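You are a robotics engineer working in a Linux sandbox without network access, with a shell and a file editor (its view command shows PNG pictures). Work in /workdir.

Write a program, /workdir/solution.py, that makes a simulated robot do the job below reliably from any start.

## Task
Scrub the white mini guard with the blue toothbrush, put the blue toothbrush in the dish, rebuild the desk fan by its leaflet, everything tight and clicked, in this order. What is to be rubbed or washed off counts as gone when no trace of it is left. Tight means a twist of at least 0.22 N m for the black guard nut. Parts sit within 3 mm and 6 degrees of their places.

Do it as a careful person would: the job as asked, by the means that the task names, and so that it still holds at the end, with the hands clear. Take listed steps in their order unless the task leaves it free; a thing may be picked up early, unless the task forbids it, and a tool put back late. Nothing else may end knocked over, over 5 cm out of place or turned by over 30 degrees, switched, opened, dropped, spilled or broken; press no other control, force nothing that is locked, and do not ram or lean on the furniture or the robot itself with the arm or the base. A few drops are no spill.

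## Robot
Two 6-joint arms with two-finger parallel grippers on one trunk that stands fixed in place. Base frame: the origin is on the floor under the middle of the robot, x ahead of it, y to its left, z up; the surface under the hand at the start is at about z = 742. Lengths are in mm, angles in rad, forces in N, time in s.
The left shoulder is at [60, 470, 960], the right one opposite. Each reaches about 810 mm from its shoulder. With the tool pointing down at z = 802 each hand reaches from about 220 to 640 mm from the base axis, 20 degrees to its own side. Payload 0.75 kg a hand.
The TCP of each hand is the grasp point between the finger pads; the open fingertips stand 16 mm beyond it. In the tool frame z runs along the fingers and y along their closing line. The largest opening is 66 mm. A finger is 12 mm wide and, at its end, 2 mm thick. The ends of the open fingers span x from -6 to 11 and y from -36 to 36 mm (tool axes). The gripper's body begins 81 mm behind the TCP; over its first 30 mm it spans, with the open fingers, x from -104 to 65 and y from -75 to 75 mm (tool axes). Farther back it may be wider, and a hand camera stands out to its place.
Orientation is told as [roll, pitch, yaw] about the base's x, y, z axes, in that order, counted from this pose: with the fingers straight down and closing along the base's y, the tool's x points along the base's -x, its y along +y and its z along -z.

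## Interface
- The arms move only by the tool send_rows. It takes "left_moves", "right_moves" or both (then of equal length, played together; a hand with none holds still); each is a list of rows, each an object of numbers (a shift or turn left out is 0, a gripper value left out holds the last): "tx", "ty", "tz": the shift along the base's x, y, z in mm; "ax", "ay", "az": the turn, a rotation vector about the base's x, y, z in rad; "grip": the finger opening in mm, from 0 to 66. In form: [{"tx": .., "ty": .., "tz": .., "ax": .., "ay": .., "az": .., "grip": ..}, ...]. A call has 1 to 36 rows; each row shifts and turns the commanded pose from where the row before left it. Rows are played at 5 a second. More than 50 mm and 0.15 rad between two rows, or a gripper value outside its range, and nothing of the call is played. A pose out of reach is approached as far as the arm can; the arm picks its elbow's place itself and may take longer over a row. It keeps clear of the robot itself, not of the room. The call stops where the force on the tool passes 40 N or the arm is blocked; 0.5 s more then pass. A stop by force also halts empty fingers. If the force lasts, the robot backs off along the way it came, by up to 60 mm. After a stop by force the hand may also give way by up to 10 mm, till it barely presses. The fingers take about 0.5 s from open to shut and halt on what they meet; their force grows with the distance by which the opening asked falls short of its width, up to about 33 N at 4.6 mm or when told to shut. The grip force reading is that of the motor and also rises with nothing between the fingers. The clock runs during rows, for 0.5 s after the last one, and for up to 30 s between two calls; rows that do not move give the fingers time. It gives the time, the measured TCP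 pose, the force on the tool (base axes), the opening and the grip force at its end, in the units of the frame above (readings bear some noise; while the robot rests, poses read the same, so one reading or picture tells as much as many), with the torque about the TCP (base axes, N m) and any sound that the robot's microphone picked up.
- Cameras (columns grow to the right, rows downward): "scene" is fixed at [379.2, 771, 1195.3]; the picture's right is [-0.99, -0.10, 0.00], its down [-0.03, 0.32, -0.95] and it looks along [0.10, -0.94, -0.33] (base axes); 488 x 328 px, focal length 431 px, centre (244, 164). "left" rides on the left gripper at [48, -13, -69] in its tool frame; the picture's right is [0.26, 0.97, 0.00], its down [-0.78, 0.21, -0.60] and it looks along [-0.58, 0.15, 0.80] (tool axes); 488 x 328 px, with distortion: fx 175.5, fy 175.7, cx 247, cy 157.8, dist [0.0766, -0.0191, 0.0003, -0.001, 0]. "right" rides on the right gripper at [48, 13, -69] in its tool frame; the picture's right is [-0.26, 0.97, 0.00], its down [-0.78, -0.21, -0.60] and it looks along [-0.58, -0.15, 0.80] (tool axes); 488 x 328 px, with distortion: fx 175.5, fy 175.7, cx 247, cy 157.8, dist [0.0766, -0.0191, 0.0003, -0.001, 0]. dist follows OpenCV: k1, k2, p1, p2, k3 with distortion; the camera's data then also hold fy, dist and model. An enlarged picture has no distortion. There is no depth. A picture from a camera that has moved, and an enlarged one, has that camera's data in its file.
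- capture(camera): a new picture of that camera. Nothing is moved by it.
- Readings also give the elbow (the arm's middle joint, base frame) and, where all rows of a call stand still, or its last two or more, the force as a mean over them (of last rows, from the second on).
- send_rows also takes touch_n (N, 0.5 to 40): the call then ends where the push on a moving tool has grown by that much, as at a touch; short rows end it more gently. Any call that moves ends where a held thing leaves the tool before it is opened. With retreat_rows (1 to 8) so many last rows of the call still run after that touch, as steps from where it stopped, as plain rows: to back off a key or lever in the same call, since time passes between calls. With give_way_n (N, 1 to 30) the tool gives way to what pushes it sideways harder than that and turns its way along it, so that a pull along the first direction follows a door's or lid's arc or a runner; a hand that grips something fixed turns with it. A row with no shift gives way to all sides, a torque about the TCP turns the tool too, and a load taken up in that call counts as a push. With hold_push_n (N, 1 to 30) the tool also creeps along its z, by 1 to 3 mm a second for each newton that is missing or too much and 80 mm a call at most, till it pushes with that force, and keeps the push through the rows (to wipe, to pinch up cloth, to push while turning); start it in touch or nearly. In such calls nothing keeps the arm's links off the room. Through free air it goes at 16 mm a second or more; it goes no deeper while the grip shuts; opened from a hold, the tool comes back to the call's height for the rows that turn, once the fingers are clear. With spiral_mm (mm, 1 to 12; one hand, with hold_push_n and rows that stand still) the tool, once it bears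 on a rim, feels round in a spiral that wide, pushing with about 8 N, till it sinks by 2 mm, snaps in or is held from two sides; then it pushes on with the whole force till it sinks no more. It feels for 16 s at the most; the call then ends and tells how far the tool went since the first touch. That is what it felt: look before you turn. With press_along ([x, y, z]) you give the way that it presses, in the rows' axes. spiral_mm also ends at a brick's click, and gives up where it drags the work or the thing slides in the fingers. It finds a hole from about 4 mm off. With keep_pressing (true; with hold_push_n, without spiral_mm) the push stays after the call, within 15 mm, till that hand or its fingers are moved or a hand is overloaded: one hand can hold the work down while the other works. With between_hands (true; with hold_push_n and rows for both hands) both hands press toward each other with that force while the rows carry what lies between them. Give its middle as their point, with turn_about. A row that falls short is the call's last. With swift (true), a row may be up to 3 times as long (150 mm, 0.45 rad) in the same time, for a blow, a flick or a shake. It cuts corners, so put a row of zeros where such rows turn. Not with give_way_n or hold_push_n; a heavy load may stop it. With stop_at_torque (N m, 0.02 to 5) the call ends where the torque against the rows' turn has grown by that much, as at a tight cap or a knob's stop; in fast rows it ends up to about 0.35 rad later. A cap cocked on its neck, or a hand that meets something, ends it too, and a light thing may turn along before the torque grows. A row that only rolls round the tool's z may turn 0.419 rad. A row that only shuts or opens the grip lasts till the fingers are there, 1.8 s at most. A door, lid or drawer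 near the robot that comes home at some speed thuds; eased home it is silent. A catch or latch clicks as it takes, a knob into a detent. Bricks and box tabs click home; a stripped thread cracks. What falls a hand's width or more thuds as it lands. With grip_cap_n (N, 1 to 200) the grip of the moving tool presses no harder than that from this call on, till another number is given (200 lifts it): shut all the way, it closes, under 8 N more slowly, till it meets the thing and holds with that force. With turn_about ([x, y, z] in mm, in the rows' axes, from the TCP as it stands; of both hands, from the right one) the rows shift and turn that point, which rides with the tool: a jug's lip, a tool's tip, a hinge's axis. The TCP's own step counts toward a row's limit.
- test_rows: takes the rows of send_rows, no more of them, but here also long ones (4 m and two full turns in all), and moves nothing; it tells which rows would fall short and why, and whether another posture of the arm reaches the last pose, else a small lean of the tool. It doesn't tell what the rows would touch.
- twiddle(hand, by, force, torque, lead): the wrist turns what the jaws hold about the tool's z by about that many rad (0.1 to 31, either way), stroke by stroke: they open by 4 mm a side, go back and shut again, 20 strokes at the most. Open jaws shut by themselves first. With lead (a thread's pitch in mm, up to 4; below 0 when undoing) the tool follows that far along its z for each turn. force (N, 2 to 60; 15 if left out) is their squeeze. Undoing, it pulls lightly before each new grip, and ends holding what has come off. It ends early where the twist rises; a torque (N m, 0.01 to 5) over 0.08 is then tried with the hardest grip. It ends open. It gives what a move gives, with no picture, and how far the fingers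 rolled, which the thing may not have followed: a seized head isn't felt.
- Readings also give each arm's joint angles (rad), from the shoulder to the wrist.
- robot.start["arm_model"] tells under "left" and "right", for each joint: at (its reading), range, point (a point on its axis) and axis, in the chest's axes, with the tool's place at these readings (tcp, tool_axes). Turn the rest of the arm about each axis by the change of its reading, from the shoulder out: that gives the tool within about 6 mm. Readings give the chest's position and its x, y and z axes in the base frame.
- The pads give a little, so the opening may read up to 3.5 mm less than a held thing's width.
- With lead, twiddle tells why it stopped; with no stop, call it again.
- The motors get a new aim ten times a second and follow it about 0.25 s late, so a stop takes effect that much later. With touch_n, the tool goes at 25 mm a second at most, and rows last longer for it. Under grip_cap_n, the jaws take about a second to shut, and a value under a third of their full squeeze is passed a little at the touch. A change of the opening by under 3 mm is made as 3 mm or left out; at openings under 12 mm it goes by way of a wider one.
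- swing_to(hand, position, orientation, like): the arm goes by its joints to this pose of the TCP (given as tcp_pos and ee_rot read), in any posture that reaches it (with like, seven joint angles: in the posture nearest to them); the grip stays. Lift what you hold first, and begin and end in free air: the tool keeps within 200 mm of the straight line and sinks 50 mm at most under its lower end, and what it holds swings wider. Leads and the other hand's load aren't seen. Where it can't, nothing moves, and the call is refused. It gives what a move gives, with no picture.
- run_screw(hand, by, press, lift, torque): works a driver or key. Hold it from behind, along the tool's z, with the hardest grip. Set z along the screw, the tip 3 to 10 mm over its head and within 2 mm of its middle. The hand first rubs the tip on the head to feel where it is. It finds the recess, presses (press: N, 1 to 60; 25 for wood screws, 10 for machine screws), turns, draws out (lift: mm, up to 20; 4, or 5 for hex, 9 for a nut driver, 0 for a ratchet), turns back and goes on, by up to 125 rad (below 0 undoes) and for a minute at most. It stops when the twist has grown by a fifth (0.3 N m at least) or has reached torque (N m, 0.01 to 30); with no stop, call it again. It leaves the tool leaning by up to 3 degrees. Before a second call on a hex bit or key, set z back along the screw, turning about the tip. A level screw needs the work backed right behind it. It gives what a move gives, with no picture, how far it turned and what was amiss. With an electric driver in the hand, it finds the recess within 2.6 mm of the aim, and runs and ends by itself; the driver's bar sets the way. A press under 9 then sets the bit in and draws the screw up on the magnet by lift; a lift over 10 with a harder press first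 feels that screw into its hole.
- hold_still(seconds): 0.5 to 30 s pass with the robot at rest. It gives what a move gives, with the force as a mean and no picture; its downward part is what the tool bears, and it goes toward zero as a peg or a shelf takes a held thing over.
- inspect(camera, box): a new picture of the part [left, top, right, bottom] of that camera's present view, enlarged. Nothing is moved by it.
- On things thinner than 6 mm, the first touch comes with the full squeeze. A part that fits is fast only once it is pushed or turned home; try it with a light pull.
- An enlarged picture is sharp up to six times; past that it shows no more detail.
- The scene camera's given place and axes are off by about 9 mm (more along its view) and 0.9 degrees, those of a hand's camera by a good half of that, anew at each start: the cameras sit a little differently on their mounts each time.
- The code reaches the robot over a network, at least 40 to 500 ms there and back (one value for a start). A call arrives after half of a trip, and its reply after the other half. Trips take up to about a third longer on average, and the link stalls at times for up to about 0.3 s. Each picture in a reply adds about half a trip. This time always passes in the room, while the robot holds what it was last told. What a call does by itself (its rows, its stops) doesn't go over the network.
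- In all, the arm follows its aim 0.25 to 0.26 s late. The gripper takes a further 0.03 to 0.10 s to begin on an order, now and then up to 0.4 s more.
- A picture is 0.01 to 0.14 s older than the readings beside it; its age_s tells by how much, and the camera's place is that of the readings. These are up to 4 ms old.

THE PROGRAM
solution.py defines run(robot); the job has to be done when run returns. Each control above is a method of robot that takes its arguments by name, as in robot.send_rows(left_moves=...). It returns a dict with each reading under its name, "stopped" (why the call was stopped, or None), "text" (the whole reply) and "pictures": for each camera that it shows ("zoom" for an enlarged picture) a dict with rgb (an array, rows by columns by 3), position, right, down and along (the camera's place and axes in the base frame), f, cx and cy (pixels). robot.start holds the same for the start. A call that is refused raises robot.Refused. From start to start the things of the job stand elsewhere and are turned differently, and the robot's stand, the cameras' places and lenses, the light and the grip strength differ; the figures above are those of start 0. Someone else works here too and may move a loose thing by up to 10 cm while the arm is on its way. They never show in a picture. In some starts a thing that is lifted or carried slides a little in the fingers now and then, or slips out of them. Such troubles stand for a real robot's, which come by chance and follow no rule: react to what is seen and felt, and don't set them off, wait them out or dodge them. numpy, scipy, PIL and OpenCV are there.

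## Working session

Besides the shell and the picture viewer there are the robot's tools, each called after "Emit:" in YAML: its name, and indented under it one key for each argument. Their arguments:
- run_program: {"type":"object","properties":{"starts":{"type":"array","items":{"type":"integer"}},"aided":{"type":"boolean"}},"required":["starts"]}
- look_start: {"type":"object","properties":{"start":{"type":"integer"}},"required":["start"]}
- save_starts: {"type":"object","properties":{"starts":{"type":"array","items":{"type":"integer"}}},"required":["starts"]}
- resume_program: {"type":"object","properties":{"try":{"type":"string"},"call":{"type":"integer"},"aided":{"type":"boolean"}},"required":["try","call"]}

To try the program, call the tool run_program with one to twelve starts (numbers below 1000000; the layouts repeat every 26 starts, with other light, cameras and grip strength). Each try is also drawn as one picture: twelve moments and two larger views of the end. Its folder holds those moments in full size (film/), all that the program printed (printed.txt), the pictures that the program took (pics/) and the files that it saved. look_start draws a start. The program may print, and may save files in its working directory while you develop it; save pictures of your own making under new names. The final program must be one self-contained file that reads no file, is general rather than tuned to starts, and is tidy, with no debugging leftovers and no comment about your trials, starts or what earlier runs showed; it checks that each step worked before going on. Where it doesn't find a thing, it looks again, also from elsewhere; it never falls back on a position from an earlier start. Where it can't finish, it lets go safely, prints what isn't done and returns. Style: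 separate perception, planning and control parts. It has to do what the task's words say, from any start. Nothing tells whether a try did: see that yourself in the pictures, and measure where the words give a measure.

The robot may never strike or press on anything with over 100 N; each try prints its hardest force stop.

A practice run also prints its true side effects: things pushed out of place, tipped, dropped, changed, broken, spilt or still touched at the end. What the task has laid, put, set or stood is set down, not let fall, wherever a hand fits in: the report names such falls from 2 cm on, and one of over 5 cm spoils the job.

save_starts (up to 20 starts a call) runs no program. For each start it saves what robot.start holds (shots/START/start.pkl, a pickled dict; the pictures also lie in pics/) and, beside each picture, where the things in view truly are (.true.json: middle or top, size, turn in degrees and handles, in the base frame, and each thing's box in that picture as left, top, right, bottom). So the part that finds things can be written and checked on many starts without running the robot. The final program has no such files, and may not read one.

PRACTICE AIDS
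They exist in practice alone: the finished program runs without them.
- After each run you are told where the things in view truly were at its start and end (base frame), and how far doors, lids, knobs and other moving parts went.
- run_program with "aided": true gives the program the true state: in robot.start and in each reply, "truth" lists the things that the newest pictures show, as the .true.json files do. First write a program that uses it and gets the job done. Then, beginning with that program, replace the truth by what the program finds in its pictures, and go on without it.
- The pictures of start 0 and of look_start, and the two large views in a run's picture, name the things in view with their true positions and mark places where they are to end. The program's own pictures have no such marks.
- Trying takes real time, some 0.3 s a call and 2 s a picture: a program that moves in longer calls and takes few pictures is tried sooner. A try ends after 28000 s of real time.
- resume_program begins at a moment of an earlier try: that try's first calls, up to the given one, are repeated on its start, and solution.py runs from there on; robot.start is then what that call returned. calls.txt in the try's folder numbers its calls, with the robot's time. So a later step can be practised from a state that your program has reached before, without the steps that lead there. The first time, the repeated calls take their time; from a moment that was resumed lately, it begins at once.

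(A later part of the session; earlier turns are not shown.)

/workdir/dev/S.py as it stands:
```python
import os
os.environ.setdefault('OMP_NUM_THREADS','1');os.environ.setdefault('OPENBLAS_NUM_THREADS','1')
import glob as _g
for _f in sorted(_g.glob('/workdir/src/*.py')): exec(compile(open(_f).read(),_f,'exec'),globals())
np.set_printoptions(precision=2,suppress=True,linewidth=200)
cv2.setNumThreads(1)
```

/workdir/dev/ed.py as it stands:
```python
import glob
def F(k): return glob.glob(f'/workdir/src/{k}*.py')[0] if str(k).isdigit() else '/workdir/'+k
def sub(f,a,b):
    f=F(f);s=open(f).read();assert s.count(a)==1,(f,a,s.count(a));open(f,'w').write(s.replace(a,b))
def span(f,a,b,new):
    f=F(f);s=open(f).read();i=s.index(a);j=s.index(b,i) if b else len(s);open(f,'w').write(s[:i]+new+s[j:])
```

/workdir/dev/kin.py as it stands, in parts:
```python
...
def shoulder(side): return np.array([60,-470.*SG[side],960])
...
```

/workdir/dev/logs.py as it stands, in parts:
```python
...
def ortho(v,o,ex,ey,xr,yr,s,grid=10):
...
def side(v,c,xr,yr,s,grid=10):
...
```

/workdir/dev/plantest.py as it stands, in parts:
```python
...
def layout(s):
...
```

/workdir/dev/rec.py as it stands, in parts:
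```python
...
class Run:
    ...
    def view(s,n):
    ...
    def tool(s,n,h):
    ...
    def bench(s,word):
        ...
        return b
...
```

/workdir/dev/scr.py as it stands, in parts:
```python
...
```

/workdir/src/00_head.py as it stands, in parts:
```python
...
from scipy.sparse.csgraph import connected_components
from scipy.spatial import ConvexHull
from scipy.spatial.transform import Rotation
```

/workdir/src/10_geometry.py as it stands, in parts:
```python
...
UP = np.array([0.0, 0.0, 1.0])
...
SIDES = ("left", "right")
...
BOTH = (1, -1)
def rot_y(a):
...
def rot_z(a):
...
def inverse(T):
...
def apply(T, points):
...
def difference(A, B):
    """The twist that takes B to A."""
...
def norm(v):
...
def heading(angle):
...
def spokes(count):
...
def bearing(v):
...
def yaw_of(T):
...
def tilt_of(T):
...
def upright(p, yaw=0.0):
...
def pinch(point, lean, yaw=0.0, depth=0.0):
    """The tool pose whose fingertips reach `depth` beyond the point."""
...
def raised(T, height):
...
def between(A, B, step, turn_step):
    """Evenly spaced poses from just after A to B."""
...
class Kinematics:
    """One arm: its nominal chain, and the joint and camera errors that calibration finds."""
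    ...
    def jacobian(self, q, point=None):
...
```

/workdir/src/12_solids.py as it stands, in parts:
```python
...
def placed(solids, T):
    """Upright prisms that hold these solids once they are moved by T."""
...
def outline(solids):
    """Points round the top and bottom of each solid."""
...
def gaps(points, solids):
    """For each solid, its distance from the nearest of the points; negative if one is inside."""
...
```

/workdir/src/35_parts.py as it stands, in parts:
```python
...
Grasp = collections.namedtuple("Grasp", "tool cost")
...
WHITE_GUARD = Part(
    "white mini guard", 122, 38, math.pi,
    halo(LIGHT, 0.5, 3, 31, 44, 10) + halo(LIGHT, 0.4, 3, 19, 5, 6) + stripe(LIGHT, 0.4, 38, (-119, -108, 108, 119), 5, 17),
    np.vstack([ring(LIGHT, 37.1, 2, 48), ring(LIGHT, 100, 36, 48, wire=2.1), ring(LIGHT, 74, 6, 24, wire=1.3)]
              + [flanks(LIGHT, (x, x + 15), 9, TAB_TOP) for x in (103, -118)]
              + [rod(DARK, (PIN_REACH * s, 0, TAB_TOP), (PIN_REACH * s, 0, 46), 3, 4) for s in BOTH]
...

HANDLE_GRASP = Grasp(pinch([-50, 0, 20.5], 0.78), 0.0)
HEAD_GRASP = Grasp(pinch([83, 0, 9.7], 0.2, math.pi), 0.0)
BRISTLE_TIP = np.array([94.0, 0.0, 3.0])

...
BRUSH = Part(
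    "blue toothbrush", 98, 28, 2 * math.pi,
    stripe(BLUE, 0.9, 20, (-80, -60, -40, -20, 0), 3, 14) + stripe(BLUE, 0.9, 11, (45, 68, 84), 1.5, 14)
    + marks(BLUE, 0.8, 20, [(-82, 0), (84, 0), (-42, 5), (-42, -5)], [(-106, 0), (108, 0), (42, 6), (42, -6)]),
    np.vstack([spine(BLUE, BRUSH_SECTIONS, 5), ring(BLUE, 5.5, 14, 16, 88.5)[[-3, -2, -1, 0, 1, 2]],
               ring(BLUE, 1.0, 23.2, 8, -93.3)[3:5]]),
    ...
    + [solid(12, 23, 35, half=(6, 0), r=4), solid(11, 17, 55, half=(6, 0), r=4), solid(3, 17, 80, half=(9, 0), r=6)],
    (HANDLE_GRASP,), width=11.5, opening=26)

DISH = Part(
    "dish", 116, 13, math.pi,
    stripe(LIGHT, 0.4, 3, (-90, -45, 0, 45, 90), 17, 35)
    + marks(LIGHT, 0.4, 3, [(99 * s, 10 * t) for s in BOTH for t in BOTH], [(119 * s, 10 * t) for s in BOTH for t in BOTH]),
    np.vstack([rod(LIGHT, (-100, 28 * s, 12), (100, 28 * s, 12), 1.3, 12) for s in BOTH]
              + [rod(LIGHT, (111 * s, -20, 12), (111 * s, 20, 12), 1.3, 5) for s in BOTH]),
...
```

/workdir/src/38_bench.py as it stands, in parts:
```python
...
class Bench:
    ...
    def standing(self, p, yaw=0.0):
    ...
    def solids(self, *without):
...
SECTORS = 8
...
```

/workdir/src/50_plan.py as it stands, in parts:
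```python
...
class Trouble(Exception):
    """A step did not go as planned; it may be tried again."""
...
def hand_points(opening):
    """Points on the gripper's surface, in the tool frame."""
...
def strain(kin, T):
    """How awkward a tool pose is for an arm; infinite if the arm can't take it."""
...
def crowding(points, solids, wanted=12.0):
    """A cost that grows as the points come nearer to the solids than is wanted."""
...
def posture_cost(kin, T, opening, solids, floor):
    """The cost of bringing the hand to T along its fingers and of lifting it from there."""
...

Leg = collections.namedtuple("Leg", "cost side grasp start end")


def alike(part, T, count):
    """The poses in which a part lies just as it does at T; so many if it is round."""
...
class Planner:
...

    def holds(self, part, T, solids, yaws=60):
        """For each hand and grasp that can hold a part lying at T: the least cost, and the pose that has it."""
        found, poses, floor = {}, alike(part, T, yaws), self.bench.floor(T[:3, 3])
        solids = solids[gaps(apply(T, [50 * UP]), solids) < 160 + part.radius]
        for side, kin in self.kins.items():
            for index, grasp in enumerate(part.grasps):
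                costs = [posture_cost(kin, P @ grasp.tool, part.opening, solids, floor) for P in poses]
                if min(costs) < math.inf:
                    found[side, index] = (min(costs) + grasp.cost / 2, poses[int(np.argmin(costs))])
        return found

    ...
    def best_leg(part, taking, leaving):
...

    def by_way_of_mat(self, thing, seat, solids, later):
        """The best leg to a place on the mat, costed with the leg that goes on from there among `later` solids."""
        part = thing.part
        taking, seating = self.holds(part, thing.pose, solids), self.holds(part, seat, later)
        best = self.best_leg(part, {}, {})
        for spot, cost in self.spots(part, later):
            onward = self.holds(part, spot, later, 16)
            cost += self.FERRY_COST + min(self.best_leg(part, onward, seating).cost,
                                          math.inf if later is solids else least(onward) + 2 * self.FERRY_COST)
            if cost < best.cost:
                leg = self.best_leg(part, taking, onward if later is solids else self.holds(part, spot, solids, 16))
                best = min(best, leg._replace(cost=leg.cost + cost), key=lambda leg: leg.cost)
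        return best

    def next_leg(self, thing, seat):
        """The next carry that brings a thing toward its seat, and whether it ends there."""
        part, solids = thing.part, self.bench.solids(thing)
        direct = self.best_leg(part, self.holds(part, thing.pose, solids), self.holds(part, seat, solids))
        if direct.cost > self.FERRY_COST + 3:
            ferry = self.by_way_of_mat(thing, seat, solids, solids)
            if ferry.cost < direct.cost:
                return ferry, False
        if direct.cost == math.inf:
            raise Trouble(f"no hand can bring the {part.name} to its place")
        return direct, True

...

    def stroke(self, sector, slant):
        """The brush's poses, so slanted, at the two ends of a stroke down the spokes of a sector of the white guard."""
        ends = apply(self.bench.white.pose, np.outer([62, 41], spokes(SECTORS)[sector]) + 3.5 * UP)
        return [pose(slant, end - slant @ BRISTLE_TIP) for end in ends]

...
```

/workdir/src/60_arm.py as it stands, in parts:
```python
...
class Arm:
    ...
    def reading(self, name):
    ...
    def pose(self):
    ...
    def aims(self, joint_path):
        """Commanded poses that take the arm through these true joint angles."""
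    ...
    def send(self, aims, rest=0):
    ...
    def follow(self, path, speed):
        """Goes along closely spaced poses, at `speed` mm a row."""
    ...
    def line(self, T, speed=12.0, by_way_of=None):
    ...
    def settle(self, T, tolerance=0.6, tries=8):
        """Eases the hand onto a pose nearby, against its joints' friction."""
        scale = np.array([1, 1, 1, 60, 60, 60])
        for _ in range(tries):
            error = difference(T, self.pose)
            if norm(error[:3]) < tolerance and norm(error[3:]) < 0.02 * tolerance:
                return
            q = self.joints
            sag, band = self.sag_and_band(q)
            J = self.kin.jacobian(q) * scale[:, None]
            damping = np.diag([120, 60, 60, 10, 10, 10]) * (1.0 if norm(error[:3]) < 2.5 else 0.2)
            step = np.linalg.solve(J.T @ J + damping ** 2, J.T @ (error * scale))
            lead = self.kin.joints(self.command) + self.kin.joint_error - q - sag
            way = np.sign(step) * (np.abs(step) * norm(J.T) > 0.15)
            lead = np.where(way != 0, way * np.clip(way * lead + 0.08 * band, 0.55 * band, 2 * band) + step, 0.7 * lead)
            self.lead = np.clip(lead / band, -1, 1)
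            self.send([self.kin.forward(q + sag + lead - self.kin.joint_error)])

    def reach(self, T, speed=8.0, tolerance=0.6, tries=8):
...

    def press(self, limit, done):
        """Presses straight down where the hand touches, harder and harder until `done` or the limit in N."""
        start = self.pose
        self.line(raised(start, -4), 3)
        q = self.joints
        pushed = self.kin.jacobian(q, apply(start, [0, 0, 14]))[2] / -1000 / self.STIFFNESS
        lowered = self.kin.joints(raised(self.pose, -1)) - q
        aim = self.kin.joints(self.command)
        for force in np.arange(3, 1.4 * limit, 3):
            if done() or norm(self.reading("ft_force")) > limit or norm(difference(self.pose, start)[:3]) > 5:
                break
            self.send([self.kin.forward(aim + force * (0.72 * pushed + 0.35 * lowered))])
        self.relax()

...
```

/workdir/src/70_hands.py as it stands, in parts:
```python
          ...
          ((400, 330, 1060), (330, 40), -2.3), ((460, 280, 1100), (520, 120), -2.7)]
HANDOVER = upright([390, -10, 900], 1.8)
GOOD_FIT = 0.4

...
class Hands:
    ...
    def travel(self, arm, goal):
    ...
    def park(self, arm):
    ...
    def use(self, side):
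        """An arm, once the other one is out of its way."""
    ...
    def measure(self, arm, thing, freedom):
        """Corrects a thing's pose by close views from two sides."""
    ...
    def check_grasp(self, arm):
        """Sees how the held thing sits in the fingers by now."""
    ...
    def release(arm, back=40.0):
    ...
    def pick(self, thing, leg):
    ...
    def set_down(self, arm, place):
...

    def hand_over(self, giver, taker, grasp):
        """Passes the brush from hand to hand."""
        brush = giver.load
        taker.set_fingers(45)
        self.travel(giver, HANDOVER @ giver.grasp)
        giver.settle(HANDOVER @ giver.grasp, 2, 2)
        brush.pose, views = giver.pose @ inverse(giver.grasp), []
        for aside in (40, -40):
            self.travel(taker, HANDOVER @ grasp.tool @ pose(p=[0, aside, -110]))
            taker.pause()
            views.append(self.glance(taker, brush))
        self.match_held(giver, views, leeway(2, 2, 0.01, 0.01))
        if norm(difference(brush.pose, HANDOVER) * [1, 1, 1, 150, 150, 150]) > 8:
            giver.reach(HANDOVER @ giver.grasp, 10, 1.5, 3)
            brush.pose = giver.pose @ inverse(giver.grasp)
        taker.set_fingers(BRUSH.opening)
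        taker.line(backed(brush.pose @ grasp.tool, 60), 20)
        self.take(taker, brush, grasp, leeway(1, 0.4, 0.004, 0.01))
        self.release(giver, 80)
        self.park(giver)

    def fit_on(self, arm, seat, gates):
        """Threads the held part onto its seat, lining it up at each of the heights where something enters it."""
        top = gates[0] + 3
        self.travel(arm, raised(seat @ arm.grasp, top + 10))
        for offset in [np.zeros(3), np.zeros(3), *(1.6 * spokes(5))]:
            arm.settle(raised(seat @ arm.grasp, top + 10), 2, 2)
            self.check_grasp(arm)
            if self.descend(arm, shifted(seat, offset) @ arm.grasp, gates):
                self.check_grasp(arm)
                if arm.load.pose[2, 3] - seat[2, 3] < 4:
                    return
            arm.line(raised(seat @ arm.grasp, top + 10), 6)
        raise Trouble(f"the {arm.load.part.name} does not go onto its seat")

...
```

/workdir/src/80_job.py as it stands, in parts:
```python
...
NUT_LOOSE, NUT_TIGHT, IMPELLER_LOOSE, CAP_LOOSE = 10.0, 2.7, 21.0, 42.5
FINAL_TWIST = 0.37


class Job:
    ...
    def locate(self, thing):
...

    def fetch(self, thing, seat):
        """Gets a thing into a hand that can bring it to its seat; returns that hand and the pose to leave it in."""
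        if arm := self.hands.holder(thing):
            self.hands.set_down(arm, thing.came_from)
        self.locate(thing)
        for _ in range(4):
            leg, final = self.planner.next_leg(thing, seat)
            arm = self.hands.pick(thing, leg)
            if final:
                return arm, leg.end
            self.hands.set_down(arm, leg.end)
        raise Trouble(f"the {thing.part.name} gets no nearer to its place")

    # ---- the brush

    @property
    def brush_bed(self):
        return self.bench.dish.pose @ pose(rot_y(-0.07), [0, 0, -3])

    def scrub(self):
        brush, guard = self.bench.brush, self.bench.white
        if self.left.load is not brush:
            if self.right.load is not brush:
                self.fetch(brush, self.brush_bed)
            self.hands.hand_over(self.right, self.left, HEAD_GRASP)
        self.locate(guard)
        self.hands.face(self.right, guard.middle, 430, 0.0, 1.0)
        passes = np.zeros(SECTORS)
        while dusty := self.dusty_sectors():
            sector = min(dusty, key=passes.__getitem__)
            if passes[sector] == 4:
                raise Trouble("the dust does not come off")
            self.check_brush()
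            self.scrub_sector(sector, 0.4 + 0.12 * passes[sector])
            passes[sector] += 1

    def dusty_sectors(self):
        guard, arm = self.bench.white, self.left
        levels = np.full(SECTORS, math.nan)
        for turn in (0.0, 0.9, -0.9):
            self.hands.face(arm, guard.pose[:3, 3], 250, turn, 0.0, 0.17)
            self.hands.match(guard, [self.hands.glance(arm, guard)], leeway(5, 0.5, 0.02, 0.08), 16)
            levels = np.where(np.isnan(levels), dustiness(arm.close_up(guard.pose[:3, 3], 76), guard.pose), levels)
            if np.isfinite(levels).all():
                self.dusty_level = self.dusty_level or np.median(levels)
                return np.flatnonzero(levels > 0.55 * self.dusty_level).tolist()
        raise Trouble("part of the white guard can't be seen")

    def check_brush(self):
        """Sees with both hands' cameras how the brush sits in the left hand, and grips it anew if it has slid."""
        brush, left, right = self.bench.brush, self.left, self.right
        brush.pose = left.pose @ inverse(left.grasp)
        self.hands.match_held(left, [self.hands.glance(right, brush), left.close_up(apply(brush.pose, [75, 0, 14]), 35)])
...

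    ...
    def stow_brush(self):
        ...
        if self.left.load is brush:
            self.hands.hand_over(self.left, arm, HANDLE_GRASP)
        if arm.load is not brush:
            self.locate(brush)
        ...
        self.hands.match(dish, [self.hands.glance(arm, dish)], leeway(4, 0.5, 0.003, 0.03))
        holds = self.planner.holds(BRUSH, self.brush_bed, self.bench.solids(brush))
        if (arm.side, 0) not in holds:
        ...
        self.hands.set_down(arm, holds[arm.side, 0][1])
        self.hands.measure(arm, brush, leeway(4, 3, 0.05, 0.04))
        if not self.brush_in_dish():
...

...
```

```bash
cd /workdir; python3 dev/scr.py 037 | cut -c1-230 | grep -v "no free way\|not found"
```

```text
037_start28
120 183 dust [13 13 13 15 13 14 14 15]
155 238 dust [ 6 13 13 14 13 14 14 16] | out -0 0 -0 0 0 0 0 0 | Fz 3 2 2 3 2 2 2 2 | dz -0.4 | g 2.2 0.3 2.8 -1. |  0.40 83  0.58
189 309 dust [ 7 3 13 12 12 14 14 14] | out -1 -0 0 1 1 0 0 0 | Fz 3 1 2 2 3 3 2 3 | dz -0.6 | g 2.6 0.2 3.1 6.8 |  0.40 110  0.61
223 377 dust [ 6 3 14 13 12 15 14 15] | out -3 -15 -17 -16 -17 -17 -16 -15 | Fz 3 4 2 3 2 3 4 2 | dz -0.7 | g 3. 0.3 3.2 12.4 |  0.40 81  0.63
232 393 !! Trying to scrub the white guard: the white mini guard is not where it was | out -20 | Fz 13 | dz -1.6 | g 3.7 0.6 3.6 13.2 |  0.40 76  0.26
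263 445 dust [12 16 14 16 6 3 13 13]
276 466 !! Trying to scrub the white guard: the white mini guard is not where it was | out -1 -17 | Fz 9 9 | dz -2.7 | g 3.1 0.6 4. 13.2 |  0.40 80  0.30
307 519 dust [12 17 17 18 7 3 14 11]
318 538 !! Trying to scrub the white guard: the white mini guard is not where it was | out -2 -22 | Fz 8 7 | dz -2.6 | g 3.7 0.5 4. 17.7 |  0.46 -93  0.38
348 584 dust [14 17 17 18 7 3 12 12]
371 621 !! Trying to scrub the white guard: the white mini guard is not where it was | out -24 -6 -4 -1 -11 | Fz 6 8 9 8 7 | dz -3.1 | g 3.7 0.4 4.3 26. |  0.40 -96  0.26
401 668 dust [14 17 17 17 6 3 13 12]
427 708 !! Trying to scrub the white guard: the toothbrush has slid in the fingers
461 758 dust [14 17 18 17 6 3 13 12]
469 772 !! Trying to scrub the white guard: the white mini guard is not where it was | out -1 | Fz 5 | dz -2.3 | g 1.9 0.4 1. -0.1 |  0.40 3  0.35
499 822 dust [14 17 17 17 6 3 13 12]
507 837 !! Trying to scrub the white guard: the white mini guard is not where it was | out -1 | Fz 5 | dz -1.8 | g 2. 0.6 0.9 0.3 |  0.40 3  0.35
537 887 dust [14 17 17 17 6 3 13 12]
573 946 dust [ 4 17 15 15 5 3 13 14] | out -9 -4 -4 -5 -6 -4 -3 -3 | Fz 9 8 7 9 7 7 5 6 | dz -2.3 | g 2.3 0.3 1.7 19.1 |  0.52 -97  0.52
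581 960 !! Trying to scrub the white guard: the white mini guard is not where it was | out -2 | Fz 5 | dz -2.2 | g 1.9 0.4 1.5 20.2 |  0.40 -1  0.35
599 990 !! Trying to clear the hands: the blue toothbrush is not where it was
614 1012 !! Not done: scrub the white guard; put the toothbrush in the dish; clear the small parts from round 
037_start29
122 148 dust [11 12 12 12 10 11 11 12]
156 192 dust [ 4 nan 12 12 10 12 12 12] | out 0 -0 -0 -0 -0 -0 0 -0 | Fz 14 13 9 7 9 7 10 9 | dz -2.8 | g -1. -0.9 -0.4 -0. |  0.40 -4  0.65
160 195 dust [ 5 11 13 12 10 12 11 12]
170 208 !! Trying to scrub the white guard: the white mini guard is not where it was | out -18 | Fz 15 | dz -1.3 | g -1.3 -0.2 -1.5 19.8 |  0.40 19  0.27
201 252 dust [ 4 nan 13 12 11 12 12 13]
205 256 dust [ 4 11 13 12 11 12 11 12]
215 268 !! Trying to scrub the white guard: the white mini guard is not where it was | out -22 | Fz 12 | dz -1.4 | g -0.2 -0.1 -1. 20.2 |  0.40 17  0.39
246 312 dust [ 4 12 12 12 10 12 11 12]
281 358 dust [ 4 nan 12 12 11 13 11 12] | out -1 0 -0 -0 -1 -0 -0 -0 | Fz 10 10 8 11 10 15 7 8 | dz -2.6 | g -0.7 -0.7 -1.7 20.3 |  0.40 17  0.84
285 362 dust [ 5 3 13 12 11 12 11 12]
313 397 !! Trying to scrub the white guard: the toothbrush has slid in the fingers
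342 434 dust [ 4 2 12 12 11 12 12 11]
359 456 !! Trying to scrub the white guard: the white mini guard is not where it was | out -22 -24 -25 -21 | Fz 11 10 8 6 | dz -0.5 | g -1.3 -0.9 -1.1 2.2 |  0.40 -12  0.37
389 496 dust [ 5 3 12 13 11 13 14 14]
397 506 !! Trying to scrub the white guard: the white mini guard is not where it was | out -13 | Fz 7 | dz -0.9 | g -1.3 -0.7 -1. 2.6 |  0.40 -6  0.30
427 546 dust [ 5 3 10 12 12 13 14 15]
447 571 !! Trying to scrub the white guard: the white mini guard is not where it was | out -1 0 -1 -1 0 | Fz 7 1 4 3 2 | dz -0.8 | g -1. -0.7 -0.7 2.9 |  0.40 -0  0.34
477 612 dust [ 7 2 10 13 11 13 14 15]
486 623 !! Trying to scrub the white guard: the white mini guard is not where it was | out -17 | Fz 4 | dz -3.7 | g -1. -0.6 -0.6 5.5 |  0.40 -19  0.33
516 661 dust [ 5 nan 12 14 12 15 14 14]
520 664 dust [ 4 3 nan 13 13 15 12 13]
532 678 !! Trying to scrub the white guard: the white mini guard is not where it was | out -9 | Fz 4 | dz -2.3 | g -1.7 -0. -0.6 6.7 |  0.40 3  0.30
554 707 !! Not done: scrub the white guard; put the toothbrush in the dish; clear the small parts from round t
037_start33
1744 2402 !! Not done: find the things; scrub the white guard; put the toothbrush in the dish; clear the small
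037_start40
118 157 dust [10 12 11 11 9 9 9 10]
154 205 dust [ 4 11 11 10 9 9 9 10] | out 1 -0 -0 0 -0 -0 0 -0 | Fz 8 10 9 6 7 7 6 8 | dz -0.8 | g -0.3 -0.9 -1.6 -0.8 |  0.40 -3  0.60
189 259 dust [ 4 2 12 10 9 9 10 10] | out 0 -0 -15 -0 -0 -0 -0 -0 | Fz 8 9 8 8 9 8 8 8 | dz -0.4 | g -1. -1.2 -1.9 6.7 |  0.40 11  0.84
219 300 !! Trying to scrub the white guard: the white mini guard is not where it was | out -21 -23 -24 -22 -24 0 -22 -26 | Fz 4 5 6 7 6 8 5 6 | dz 0.5 | g -1.6 -1.5 -2.3 12.1 |  0.40 14  0.39
249 339 dust [ 6 3 12 10 9 10 11 8]
261 357 !! Trying to scrub the white guard: the white mini guard is not where it was | out -12 -16 | Fz 6 5 | dz -0.4 | g -2. -1.6 -2.2 13.8 |  0.76 83  0.30
292 400 dust [ 5 3 13 12 10 10 10 12]
328 447 dust [ 8 3 3 13 10 9 9 11] | out -22 0 -0 -0 -0 -0 -21 1 | Fz 4 5 5 5 5 4 6 5 | dz 0.6 | g -2.1 -1.6 -2.5 14.3 |  0.40 7  0.44
337 458 !! Trying to scrub the white guard: the white mini guard is not where it was | out -23 | Fz 6 | dz 1. | g -1.5 -1.3 -1.9 15.2 |  0.58 91  0.33
368 499 dust [ 6 3 3 13 11 10 9 11]
384 519 !! Trying to scrub the white guard: the white mini guard is not where it was | out -8 1 -0 | Fz 4 3 4 | dz -0.3 | g -1.9 -1.4 -2.3 14.6 |  0.46 39  0.36
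452 606 !! Trying to scrub the white guard: the white mini guard can't be found
480 644 dust [ 5 3 3 13 12 11 9 11]
490 655 !! Trying to scrub the white guard: the white mini guard is not where it was | out -16 | Fz 4 | dz -2.5 | g -1.9 -1.5 -2. 15.9 |  0.52 -93  0.30
558 743 !! Trying to scrub the white guard: the white mini guard can't be found
623 827 !! Trying to scrub the white guard: the white mini guard can't be found
674 909 !! Not done: scrub the white guard; put the toothbrush in the dish; clear the small parts from round t
```

```bash
cd /workdir/dev && cat > an26.py <<'E'
from rec import *
import re
pts=[]
for run in ('037_start40','037_start28','037_start29'):
    R=Run(run);grasp=None;prev=None
    byn=collections.defaultdict(list)
    for f in R.fits: byn[f[1]].append(f)
    for n in sorted(byn):
        f=max(byn[n],key=lambda f:f[8])
        if 'brush' in f[2] and f[9]=='check_brush':
            m=max(k for k in R.rows if k<n);grasp=inverse(f[7])@R.tool(m,'left')
        if f[9]=='scrub_sector' and f[8]>.4:
            B=R.tool(n-2,'left')@inverse(grasp);G=f[7];d=norm(difference(G,f[3])[:2])
            pts.append((run,n,d,apply(inverse(G)@B,[(94,-5.5,3),(94,5.5,3)])))
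R=Run('037_start40');f=[f for f in R.fits if f[9]=='dusty_sectors'][2];v=R.view(f[1]+1);G=f[7];s=5
im=ortho(v,apply(G,[0,0,4]),G[:3,0],G[:3,1],(-80,80),(-80,80),s,0).copy()
for run,n,d,p in pts:
    a,b=[(int((q[0]+80)*s),int((80-q[1])*s)) for q in p]
    cv2.line(im,a,b,(255,0,0) if d>10 else (0,0,255) if d<3 else (0,160,0),1,cv2.LINE_AA)
cv2.imwrite('../v/a.png',im[:,:,::-1])
for k,sel in (('drag',lambda d:d>10),('slide',lambda d:d<3)): print(k,np.array([p[:,2].min() for r,n,d,p in pts if sel(d)]).round(1))
E
python3 an26.py
```

```text
drag [2.7 3.5 3.8 3.9 4.3 4.6 5.1 2.3 4.1 4.  2.5 2.4 2.6 2.9 3.  3.1 3.4 0.2 3.  3.1 3.4]
slide [ 3.6  3.1  3.1  3.5  2.8  2.6  3.4  2.9  3.6  3.8  3.3  3.3  3.2  3.5  3.3  5.1  4.2  4.1  4.1  4.1  3.9  4.1  3.6  3.3  3.3  3.4  3.4  3.3  3.3  3.5  3.5  2.9  2.7  2.9  3.   2.9  3.   0.9  0.8
 -0.3  1.5  0.6  0.8  0.7  0.5  0.4  0.5  0.6  0.3  2.5  1.3  0.8  0.6  0.8  0.4  0.8  0.8  3.3  2.5  2.8  2.7]
```

View /workdir/v/a.png

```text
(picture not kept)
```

```bash
cd /workdir/dev && sed -n 1,22p plantest.py && cat > an27.py <<'E'
from plantest import *
sh=np.array([60,-470.])
for s in range(26):
    b=layout(s);h=apply(b.brush.pose,[83,0,0])[:2];g=b.white.pose[:2,3]
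    sol=b.solids(b.white);pts=np.vstack([outline(WHITE_GUARD.solids[:4]),124*spokes(40)+33*UP])
    best=min((norm(g+d-sh),norm(d)) for d in np.array(list(itertools.product(range(-140,141,10),repeat=2))) if norm(d)<1 or gaps(apply(b.standing(g+d),pts),sol).min()>14)
    print(s,'head',h.round(),round(norm(h-sh)),'yaw %.2f'%yaw_of(b.brush.pose),'guard',g.round(),round(norm(g-sh)),'gap %.0f'%gaps(apply(b.white.pose,pts),sol).min(),'best',np.round(best))
E
python3 an27.py
```

```text
from logs import *
import sys,time
def layout(s):
    T={}
    for d in (s,s+26):
      for f in glob.glob(f'/workdir/shots/{d}/pics/000_*.true.json'):
        for t in json.load(open(f))['things']:
            if 'centre' in t and all(norm(np.subtract(t['centre'][:2],o[:2]))>8 for o in T.get(t['name'],[])): T.setdefault(t['name'],[]).append((*t['centre'][:2],math.radians(t.get('yaw',0))))
    b=Bench();te=T['teal front guard'][0];d=T.get('dish',[(te[0]-350,te[1]-10,0)])[0];S=lambda t,a=0:b.standing(t,t[2]+a)
    b.motor.pose=b.standing([d[0]+120,d[1]+25]);b.dish.pose=b.standing(d,math.pi/2);b.teal.pose=S(te,math.pi/2);b.white.pose=S(T['white mini guard'][0],math.pi/2)
    b.brush.pose=S(T['blue toothbrush'][0],math.pi);b.impeller.pose=S(T['yellow impeller'][0]);b.nut.pose=S(T['black guard nut'][0])
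    for c,t in zip(b.caps,T['orange rim cap']+[(497,-85,0)]): c.pose=S(t)
    b.furnish();return b
if __name__=='__main__':
  K={h:Kinematics(h) for h in SIDES};PARK={h:pose(tool_rotation(0),[290,-440*K[h].sign,1000]) for h in SIDES}
  for s in map(int,sys.argv[1:]):
    b=layout(s);P=Planner(b,K);M=raised(b.motor.pose,MOTOR_TOP);t0=time.time();out=[]
    def do(t,leg,tag):
        k=K[leg.side];g=leg.grasp.tool;pts=np.vstack([hand_points(t.part.width),apply(inverse(g),outline(t.part.solids))])
        r0=route(k,PARK[leg.side],backed(leg.start@g,45),hand_points(t.part.opening),b.solids(),742)
        r=route(k,leg.start@g,raised(leg.end@g,20),pts,b.solids(t),742);room=min(gaps(apply(T,pts),b.solids(t)).min() for l in r for T in l)
        out.append(f"{tag}{leg.side[0].upper()}{leg.cost:.0f}/{math.acos(-g[2,2]):.1f}/z{max(T[2,3] for l in r for T in l)-742:.0f}"+(f'/room{room:.0f}' if room<5 and t is not b.brush else '')+('/side' if len(r)>3 else '')+(f'@{leg.end[0,3]-M[0,3]:.0f},{leg.end[1,3]-M[1,3]:.0f}' if leg.end[2,3]<750 and t is not b.brush else ''));t.pose=leg.end
0 head [ 559. -327.] 519 yaw 0.09 guard [397.  80.] 645 gap 32 best [549.  99.]
1 head [ 553. -240.] 544 yaw 0.03 guard [409. 166.] 725 gap 21 best [663.  85.]
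2 head [ 562. -236.] 554 yaw 0.00 guard [441. 175.] 749 gap 37 best [641. 134.]
3 head [ 595. -199.] 600 yaw 0.00 guard [416. 224.] 780 gap 38 best [688. 108.]
4 head [ 610. -201.] 612 yaw -0.02 guard [430. 225.] 787 gap 18 best [686. 125.]
5 head [ 570. -342.] 526 yaw 0.03 guard [431.  85.] 668 gap 27 best [551. 130.]
6 head [ 562. -236.] 554 yaw 0.00 guard [397. 171.] 724 gap 23 best [639.  92.]
7 head [ 603. -298.] 570 yaw 0.03 guard [458.  44.] 650 gap 43 best [545. 136.]
8 head [ 506. -280.] 485 yaw -0.28 guard [371. 115.] 663 gap 37 best [586.  78.]
9 head [ 564. -244.] 552 yaw 0.03 guard [446. 147.] 728 gap 28 best [644. 124.]
10 head [ 574. -347.] 529 yaw 0.02 guard [422.  47.] 631 gap 43 best [553. 104.]
11 head [ 513. -299.] 484 yaw -0.02 guard [377. 119.] 669 gap 32 best [593.  78.]
12 head [ 550. -204.] 558 yaw 0.05 guard [404. 180.] 735 gap 32 best [637. 106.]
13 head [ 516. -297.] 487 yaw -0.05 guard [385. 119.] 673 gap 26 best [610.  72.]
14 head [ 557. -307.] 523 yaw 0.02 guard [372.  59.] 614 gap 50 best [546.  71.]
15 head [ 502. -278.] 482 yaw 0.05 guard [383.  91.] 647 gap 37 best [593.  67.]
16 head [ 509. -283.] 486 yaw 0.07 guard [392. 105.] 664 gap 22 best [623.  54.]
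17 head [ 619. -195.] 623 yaw -0.00 guard [403. 223.] 773 gap 39 best [685. 100.]
18 head [ 552. -278.] 528 yaw 0.14 guard [405.  95.] 662 gap 17 best [553. 113.]
19 head [ 562. -236.] 554 yaw 0.00 guard [416. 162.] 725 gap 47 best [640. 103.]
20 head [ 499. -295.] 473 yaw -0.21 guard [397.  97.] 660 gap 31 best [591.  81.]
21 head [ 552. -187.] 568 yaw 0.14 guard [410. 176.] 735 gap 37 best [641. 108.]
22 head [ 508. -345.] 465 yaw 0.02 guard [384.  85.] 643 gap 28 best [543. 100.]
23 head [ 552. -245.] 541 yaw -0.02 guard [387. 156.] 706 gap 47 best [644.  72.]
24 head [ 584. -244.] 571 yaw 0.00 guard [397. 166.] 720 gap 46 best [644.  86.]
25 head [ 562. -236.] 554 yaw 0.00 guard [409. 155.] 716 gap 27 best [644.  89.]
```

```bash
cd /workdir/dev && cat > an28.py <<'E'
from plantest import *
from scipy.spatial.distance import cdist
K={h:Kinematics(h) for h in SIDES};kr,kl=K['right'],K['left']
def wall(s,lean,side=.43): return pose(rot_y(side),[100,0,36])@pinch([0,0,0],lean,s*math.pi/2,20)
for s,lam in ((14,.2),(2,.1),(17,-.15)):
    b=layout(s);g=b.white.pose[:2,3];sol=b.solids(b.white,b.brush);pts=np.vstack([outline(WHITE_GUARD.solids[:4]),124*spokes(40)+33*UP])
    d=min(np.array(list(itertools.product(range(-140,141,10),repeat=2))),key=lambda d:crowding(apply(b.standing(g+d),pts),sol,30)*3+(max(0,norm(g+d-kr.shoulder[:2])-660)/25)**2+norm(d)/100)
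    C=b.standing(g+d);far=bearing(C[:3,3]-kr.shoulder);held=pinch([83,0,9.7],lam,math.pi);print(s,d,norm(g+d-kr.shoulder[:2]).round())
    so=np.vstack([sol,placed(WHITE_GUARD.solids[2:4],C)]);handle,hand=outline(BRUSH.solids[:-1]),apply(held,hand_points(BRUSH.width));opts={}
    for k in range(16):
        o=[]
        for turn in np.arange(-1.2,1.3,.2):
            for tilt in np.arange(.35,.86,.1):
                R=rot_z(far+math.pi+turn)@rot_y(tilt);E=[pose(R,C[:3,3]+54*heading(far+k*math.pi/8)+e*heading(far)+3.5*UP-R@BRISTLE_TIP) for e in(-11,11)]
                c=sum(strain(kr,T@held)+2*crowding(apply(T,handle),so,16)+2*crowding(apply(T,hand),so,8)+10*(tilt-.5)**2 for T in E)
                if c<10: o.append((c,tilt,np.vstack([apply(T,hand) for T in E]),np.vstack([apply(T,handle) for T in E])))
        opts[k]=sorted(o,key=lambda x:x[0])
    for v in itertools.product(BOTH,(-.25,0,.25,.5)):
        row=[]
        for a in range(-4,9):
            T=C@pose(rot_z(far+a*math.pi/8))@wall(*v);c=posture_cost(kl,T,26,sol,742)
            if c>12: row.append('.'*(8 if -2<=a<=3 else 1));continue
            if not -2<=a<=3: row.append('o');continue
            H=apply(T,hand_points(2));row.append(''.join(next((str(int(o[1]*10)) for o in opts[(a+2*k)%16] if cdist(H,o[2]).min()>42 and cdist(H,o[3]).min()>25),'-') for k in range(8)))
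        print('%2d %5.2f'%v,*row)
E
python3 an28.py
```

```text
14 [0 0] 614.0
 1 -0.25 . . ---4335- ---3334- ---3-3-- ---3335- ........ ---334-- . . . o .
 1  0.00 . . ........ ---3335- ---3-3-- ........ ---333-- ........ . . . o .
 1  0.25 . . ........ ---333-- ---3-3-- ........ --4-34-- --3334-- . . . . o
 1  0.50 . . ........ ........ ........ ........ ........ --3335-- . . . . o
-1 -0.25 . . ........ --5333-- ---3-3-- --4333-- --5334-- --3335-- . . . . o
-1  0.00 . . ........ ---333-- ---3-3-- --5333-- ---333-- ........ . . . o .
-1  0.25 . . ---43-4- ---4335- ---3-3-- ---333-- ........ ---334-- . . . o .
-1  0.50 . . ---53-3- ---4334- ---3-34- ........ ........ ........ . . . . .
2 [-110  -30] 672.0
 1 -0.25 o o ---6335- ---5336- ---5336- ---3346- ........ ........ . . . . o
 1  0.00 o o ---633-- ---533-- ---4346- ---3346- ---335-- ........ . . . . o
 1  0.25 . o ---533-- ---533-- --63346- --5334-- ---335-- ........ . . . . o
 1  0.50 . . ---533-- ---534-- --6334-- --6335-- ........ --3346-- . . . . .
-1 -0.25 . o ---533-- ---533-- --6333-- --6335-- --5335-- ---346-- . . . . .
-1  0.00 o o ---633-- ---533-- --6434-- ---334-- ---335-- ........ . . . . o
-1  0.25 o o ---633-- ---5335- --64336- ---334-- ........ ........ . . . . o
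-1  0.50 o o ---6334- ---5336- ---5335- ........ ........ ........ . . . o o
17 [-70 -40] 708.0
 1 -0.25 o o ---865-- ---75-8- ---7-68- ----57-- ........ ........ . . . o o
 1  0.00 o o ---865-- ---75--- ---7-6-- ----57-- ---568-- ........ . . . . o
 1  0.25 o o ---865-- ---75--- ---657-- ----57-- ---568-- ........ . . . . o
 1  0.50 o o ---86--- ---75--- ---65--- ---667-- ---568-- ---57--- . . . . .
-1 -0.25 o o ---865-- ---75--- --86-7-- --8-57-- ---568-- ---57--- . . . . .
-1  0.00 o o ---865-- ---75--- ---6-7-- ----57-- ---568-- ........ . . . . o
-1  0.25 o o ---865-- ---75--- ---756-- ----57-- ---568-- ........ . . . . o
-1  0.50 o o ---865-- ---766-- ----56-- ........ ........ ........ . . . o o
```

```bash
cd /workdir && mkdir -p old && cp -r src old/src_handover && cd dev && python3 - <<'E'
from ed import *
sub('00',"from scipy.spatial import ConvexHull\n","from scipy.spatial import ConvexHull\nfrom scipy.spatial.distance import cdist\n")
span(35,"HANDLE_GRASP =","BRISTLE_TIP","")
sub(35,"    (HANDLE_GRASP,), width=11.5, opening=26)","    tuple(Grasp(pinch(BRUSH_HEAD, lean, math.pi), 16 * (0.2 - lean)) for lean in np.arange(0.2, -0.3, -0.075)),\n    width=11.5, opening=28)")
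sub(35,"BRISTLE_TIP = np","BRUSH_HEAD = np.array([83.0, 0.0, 9.7])\nBRISTLE_TIP = np")
sub(50,'''Leg = collections.namedtuple("Leg", "cost side grasp start end")
''','''Leg = collections.namedtuple("Leg", "cost side grasp start end")
Stroke = collections.namedtuple("Stroke", "cost ends hand handle")
''')
sub(50,"def holds(self, part, T, solids, yaws=60):","def holds(self, part, T, solids, yaws=60, sides=SIDES):")
sub(50,'''        for side, kin in self.kins.items():
            for index, grasp in enumerate(part.grasps):
                costs = [posture_cost(kin, P''','''        for side in sides:
            for index, grasp in enumerate(part.grasps):
                costs = [posture_cost(self.kins[side], P''')
sub(50,"def by_way_of_mat(self, thing, seat, solids, later):","def by_way_of_mat(self, thing, seat, solids, later, sides=SIDES):")
sub(50,"self.holds(part, seat, later)\n","self.holds(part, seat, later, sides=sides)\n")
sub(50,"def next_leg(self, thing, seat):","def next_leg(self, thing, seat, sides):")
sub(50,"self.holds(part, seat, solids))","self.holds(part, seat, solids, sides=sides))")
sub(50,"self.by_way_of_mat(thing, seat, solids, solids)","self.by_way_of_mat(thing, seat, solids, solids, sides)")
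span(50,"    def stroke(self, sector, slant):",None,'''    def scrubbing_leg(self):
        """A carry of the white guard to where it can be turned and both hands reach it well; None if it can stay."""
        guard, solids = self.bench.white, self.bench.solids(self.bench.white, self.bench.brush)
        swept = np.vstack([outline(WHITE_GUARD.solids[:4]), 123 * spokes(40) + 33 * UP])

        def cost(T):
            left, right = (norm((T[:3, 3] - kin.shoulder)[:2]) for kin in self.kins.values())
            excess = np.maximum(0, [left - 500, right - 650, 370 - T[0, 3]])
            return 2 * crowding(apply(T, swept), solids, 30.0) + excess @ excess / 25 ** 2

        spots = [self.bench.standing(p, yaw_of(guard.pose)) for p in itertools.product(range(320, 520, 10), range(0, 280, 10))]
        spot = min(spots, key=cost)
        if cost(guard.pose) < cost(spot) + 2.5:
            return None
        leg = self.best_leg(WHITE_GUARD, *(self.holds(WHITE_GUARD, T, solids) for T in (guard.pose, spot)))
        return leg if leg.cost < math.inf else None

    def strokes(self, place, sector, held):
        """The ways, best first, for the right hand to brush a sector of the white guard with only the bristles touching.

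        They run toward the shoulder and away from it, since the arm gives way sideways.
        """
        kin, middle = self.kins["right"], apply(place, 54 * spokes(SECTORS)[sector] + 3.5 * UP)
        solids = np.vstack([self.bench.solids(self.bench.brush, self.bench.white), placed(WHITE_GUARD.solids[2:], place)])
        solids = solids[gaps(middle[None], solids) < 200]
        shapes = apply(held, hand_points(BRUSH.width)), outline(BRUSH.solids[:-1])
        homeward, found = bearing(kin.shoulder - middle), []
        for turn, tilt in itertools.product(np.arange(-1, 1.1, 0.25), np.arange(0.35, 0.8, 0.1)):
            R = rot_z(homeward + turn) @ rot_y(tilt)
            ends = [pose(R, middle + 11 * s * heading(homeward) - R @ BRISTLE_TIP) for s in BOTH]
            cost = strain(kin, ends[1] @ held) + 15 * (tilt - 0.45) ** 2
            if cost < 8:
                hand, handle = (np.vstack([apply(T, points) for T in ends]) for points in shapes)
                cost += 2 * crowding(handle, solids, 18.0) + 2 * crowding(hand, solids, 9.0)
                found.append(Stroke(cost, ends, np.vstack([hand, hand + 50 * UP]), np.vstack([handle, handle + 50 * UP])))
        return sorted((stroke for stroke in found if stroke.cost < 8), key=lambda stroke: stroke.cost)

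    def scrubbing_hold(self, held, dusty):
        """How the left hand is to grip and turn the white guard, and the strokes for which it then leaves room.

        Clockwise turns are preferred, so that one hold after another brings all sectors round.
        """
        guard, kin = self.bench.white, self.kins["left"]
        solids, floor = self.bench.solids(guard, self.bench.brush), self.bench.floor(guard.middle)
        places = {step: guard.pose @ pose(rot_z(step * math.pi / 8)) for step in range(-7, 3)}
        ways = functools.cache(lambda step, sector: self.strokes(places[step], sector, held))
        options = []
        for half, grasp, steps in itertools.product((0, math.pi), WHITE_GUARD.grasps, (range(0, -8, -1), range(3))):
            grasp, worst = grasp._replace(tool=pose(rot_z(half)) @ grasp.tool), 0.0
            for step in steps:
                worst = max(worst, posture_cost(kin, places[step] @ grasp.tool, WHITE_GUARD.opening, solids, floor))
                if worst > 14:
                    break
                holder = apply(places[step] @ grasp.tool, hand_points(2))
                free = [next((way for way in ways(step, sector) if cdist(holder, way.handle).min() > 30
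                              and cdist(holder, way.hand).min() > 44), None) for sector in dusty]
                strokes = [way for way in free if way is not None]
                cost = worst + grasp.cost + 2 * step + sum(way.cost - 16 for way in strokes)
                options.append((Leg(cost, "left", grasp, guard.pose, places[step]), strokes))
        if not options:
            raise Trouble("the left hand can't hold the white guard")
        return min(options, key=lambda option: option[0].cost)

''')
span(70,"    def hand_over(","    def fit_on(",'''    def turn_in_place(self, arm, turn):
        """Turns a thing that has just been picked up, low over the mat, and goes on holding it down there."""
        thing = arm.load
        start, end = thing.pose, thing.pose @ turn
        arm.follow([arm.pose] + [raised(T, 9) @ arm.grasp for T in [start] + between(start, end, 10, 0.06)], 18)
        self.check_grasp(arm)
        arm.reach(raised(end @ arm.grasp, 4), 6, 2, 2)
        arm.line(raised(end @ arm.grasp, -2), 3)
        thing.pose = thing.came_from = end

''')
sub(70,"HANDOVER = upright([390, -10, 900], 1.8)\n","")
sub(70,'''    def turn_in_place(''','''    def put_back(self, thing):
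        """Sets a thing down where it came from, if a hand holds it."""
        if arm := self.holder(thing):
            self.set_down(self.use(arm.side), thing.came_from)

    def turn_in_place(''')
sub(80,'''    def fetch(self, thing, seat):''','''    def fetch(self, thing, seat, sides=SIDES):''')
sub(80,'''        if arm := self.hands.holder(thing):
            self.hands.set_down(arm, thing.came_from)
        self.locate(thing)
        for _ in range(4):
            leg, final = self.planner.next_leg(thing, seat)''','''        self.hands.put_back(thing)
        self.locate(thing)
        for _ in range(4):
            leg, final = self.planner.next_leg(thing, seat, sides)''')
sub(80,'''            if arm := self.hands.holder(thing):
                self.hands.set_down(arm, thing.came_from)
''','''            self.hands.put_back(thing)
''')
span(80,"    @property\n    def brush_bed","    def dusty_sectors",'''    @property
    def brush_bed(self):
        return self.bench.dish.pose @ pose(rot_y(-0.11), [0, 0, -6])

    def scrub(self):
        """The left hand holds the guard and turns it, since the brush would drag it along."""
        guard = self.bench.white
        self.hands.put_back(guard)
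        self.locate(guard)
        if leg := self.planner.scrubbing_leg():
            self.hands.set_down(self.hands.pick(guard, leg), leg.end)
        for _ in range(10):
            if not (dusty := self.dusty_sectors()):
                return
            self.grip_brush()
            leg, strokes = self.planner.scrubbing_hold(self.right.grasp, dusty)
            self.hands.turn_in_place(self.hands.pick(guard, leg), inverse(leg.start) @ leg.end)
            for stroke in strokes:
                self.rub([guard.pose @ inverse(leg.end) @ T for T in stroke.ends])
            self.hands.release(self.hands.use("left"))
        raise Trouble("the dust does not come off")

''')
sub(80,"guard, arm = self.bench.white, self.left\n        levels","guard, arm = self.bench.white, self.hands.use(\"left\")\n        levels")
span(80,"    def check_brush(self):","        if arm.load is not brush:",'''    def grip_brush(self):
        """Sees to it that the right hand holds the brush firmly by its head, the bristles standing out."""
        brush, arm = self.bench.brush, self.right
        if arm.load is not brush:
            self.fetch(brush, self.brush_bed, [arm.side])
        self.hands.park(arm)
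        self.hands.check_grasp(arm)
        slid = apply(arm.grasp, [2.5, 0, 16]) - BRUSH_HEAD
        say('   grasp',slid,'%.2f'%math.asin(-arm.grasp[0,2])) #DEV
        if abs(slid[0]) > 9 or abs(slid[2]) > 5 or not -0.45 < arm.grasp[0, 2] < 0.35:
            self.hands.put_back(brush)
            raise Trouble("the toothbrush has slid in the fingers")

    def rub(self, ends, force=4.0, count=9):
        """Brushes to and fro between two poses of the brush."""
        arm = self.right
        near, far = (T @ arm.grasp for T in ends)
        self.hands.travel(arm, raised(near, 25))
        arm.reach(raised(near, 8), 8, 2, 2)
        arm.line(near, 4)
        joints = [arm.kin.joints(T) for T in between(near, far, 8, 1) + between(far, near, 8, 1)]
        arm.send(arm.aims(np.tile(joints, (count, 1)) + force * arm.yielding()))
        say('   rub',difference(arm.pose,near)[:3],arm.reading('ft_force'),'tilt %.2f'%tilt_of(ends[0]),difference(self.left.pose,self.bench.white.pose@self.left.grasp)[:3]) #DEV
        arm.line(raised(near, 25), 8)

    def stow_brush(self):
        brush, dish, arm = self.bench.brush, self.bench.dish, self.hands.use("right")
''')
sub(80,"                return\n            self.fetch(brush, self.brush_bed)","                return\n            self.fetch(brush, self.brush_bed, [arm.side])")
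span(80,"        holds = self.planner.holds(BRUSH,","        self.hands.measure(arm, brush",'''        self.hands.set_down(arm, min(alike(DISH, dish.pose, 2), key=lambda T: strain(arm.kin, T @ IN_DISH @ arm.grasp)) @ IN_DISH)
''')
sub(80,"self.bench.dish.pose @ pose(rot_y(-0.11), [0, 0, -6])","self.bench.dish.pose @ IN_DISH")
sub(80,"FINAL_TWIST = 0.37\n","FINAL_TWIST = 0.37\nIN_DISH = pose(rot_y(-0.11), [0, 0, -6])\n")
sub(60,'''    def press(self, limit, done):''','''    def yielding(self):
        """How far the joints' aims must lead for each newton with which the fingertips are to press down."""
        return self.kin.jacobian(self.joints, apply(self.pose, [0, 0, 14]))[2] / -1000 / self.STIFFNESS

    def press(self, limit, done):''')
sub(60,'''        q = self.joints
        pushed = self.kin.jacobian(q, apply(start, [0, 0, 14]))[2] / -1000 / self.STIFFNESS
        lowered = self.kin.joints(raised(self.pose, -1)) - q
''','''        pushed, lowered = self.yielding(), self.kin.joints(raised(self.pose, -1)) - self.joints
''')
E
cat > an29.py <<'E'
from plantest import *
K={h:Kinematics(h) for h in SIDES}
for s in map(int,sys.argv[1:]):
    b=layout(s);P=Planner(b,K);t0=time.time();out=[]
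    leg=P.scrubbing_leg()
    if leg: out.append('mv%s %.0f %s'%(leg.side[0],leg.cost,leg.end[:2,3].round()));b.white.pose=leg.end
    try: leg,fin=P.next_leg(b.brush,b.dish.pose@IN_DISH,['right'])
    except Trouble as e: print(s,e);continue
    held=leg.grasp.tool;out.append('lam %.2f c%.0f %s'%(math.asin(-held[0,2]),leg.cost,fin));out.append(np.round([strain(K['right'],T@IN_DISH@held) for T in alike(DISH,b.dish.pose,2)],1))
    dusty=list(range(8))
    for i in range(8):
        if not dusty: break
        leg,st=P.scrubbing_hold(held,dusty);b.white.pose=leg.end
        for w in st: dusty.remove(int(bearing(apply(inverse(leg.end)@w.ends[0],BRISTLE_TIP))%(2*math.pi)/(math.pi/4)))
        out.append('|%d:'%round(yaw_of(inverse(leg.start)@leg.end)/math.pi*8)+''.join(str(int(tilt_of(w.ends[0])*10)) for w in st))
    print(s,*out,dusty,'%.0fs'%(time.time()-t0),flush=True)
E
(python3 an29.py 0 2 4 7 8 10 14 > /tmp/a &  python3 an29.py 1 3 5 9 17 21 22 >/tmp/b; wait; cat /tmp/a /tmp/b)
```

```text
0 lam 0.20 c3 True [1.  0.2] |-2:434 |-2:34 |-3:4 |-3:3 |-4: |-2:3 [] 2s
2 mvl 0 [350. 140.] lam 0.12 c5 True [1.  0.1] |-3:5333 |-5:33 |-4:33 [] 2s
4 mvl 0 [330. 170.] lam -0.10 c11 True [0.9 0. ] |-2:7546 |-6:5 |-3:645 [] 4s
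7 mvl 0 [370.  80.] lam 0.05 c6 True [0.8 0.1] |-3:6433 |-4:33 |-4:33 [] 2s
8 lam 0.20 c3 True [1.1 0.2] |-4:433 |-4:33 |-4:33 |-4:3 [] 2s
10 mvl 0 [370.  80.] lam 0.20 c3 True [1.  0.2] |-2:434 |-3:33 |-2:3 |-2:3 |-2:3 [] 2s
14 lam 0.20 c3 True [1.  0.2] |-1:435 |-2:35 |-2:5 |0:5 |-2: |-2:5 [] 2s
1 mvl 0 [350. 150.] lam 0.20 c4 True [1.  0.1] |-4:43 |-4:34 |-4:43 |-4:43 [] 2s
3 mvl 0 [360. 160.] lam -0.03 c9 True [1.  0.1] |-6:754 |-6:754 |-5:64 [] 2s
5 lam 0.20 c3 True [1.  0.2] |-4:34 |-4:34 |-4:34 |-4:34 [] 2s
9 mvl 0 [350. 140.] lam 0.12 c5 True [1.  0.1] |-3:6433 |-5:3 |-5:643 [] 2s
17 mvl 0 [340. 170.] lam -0.18 c14 True [0.9 0. ] |-4:755 |-5:65 |-5:755 [] 4s
21 mvl 0 [360. 130.] lam 0.05 c6 True [1.  0.1] |-3:6434 |-5:33 |-4:33 [] 2s
22 lam 0.20 c3 True [1.  0.3] |0:335 |-1:53 |-1:5 |-2: |0:4 |-2: |0:5 [] 2s
```

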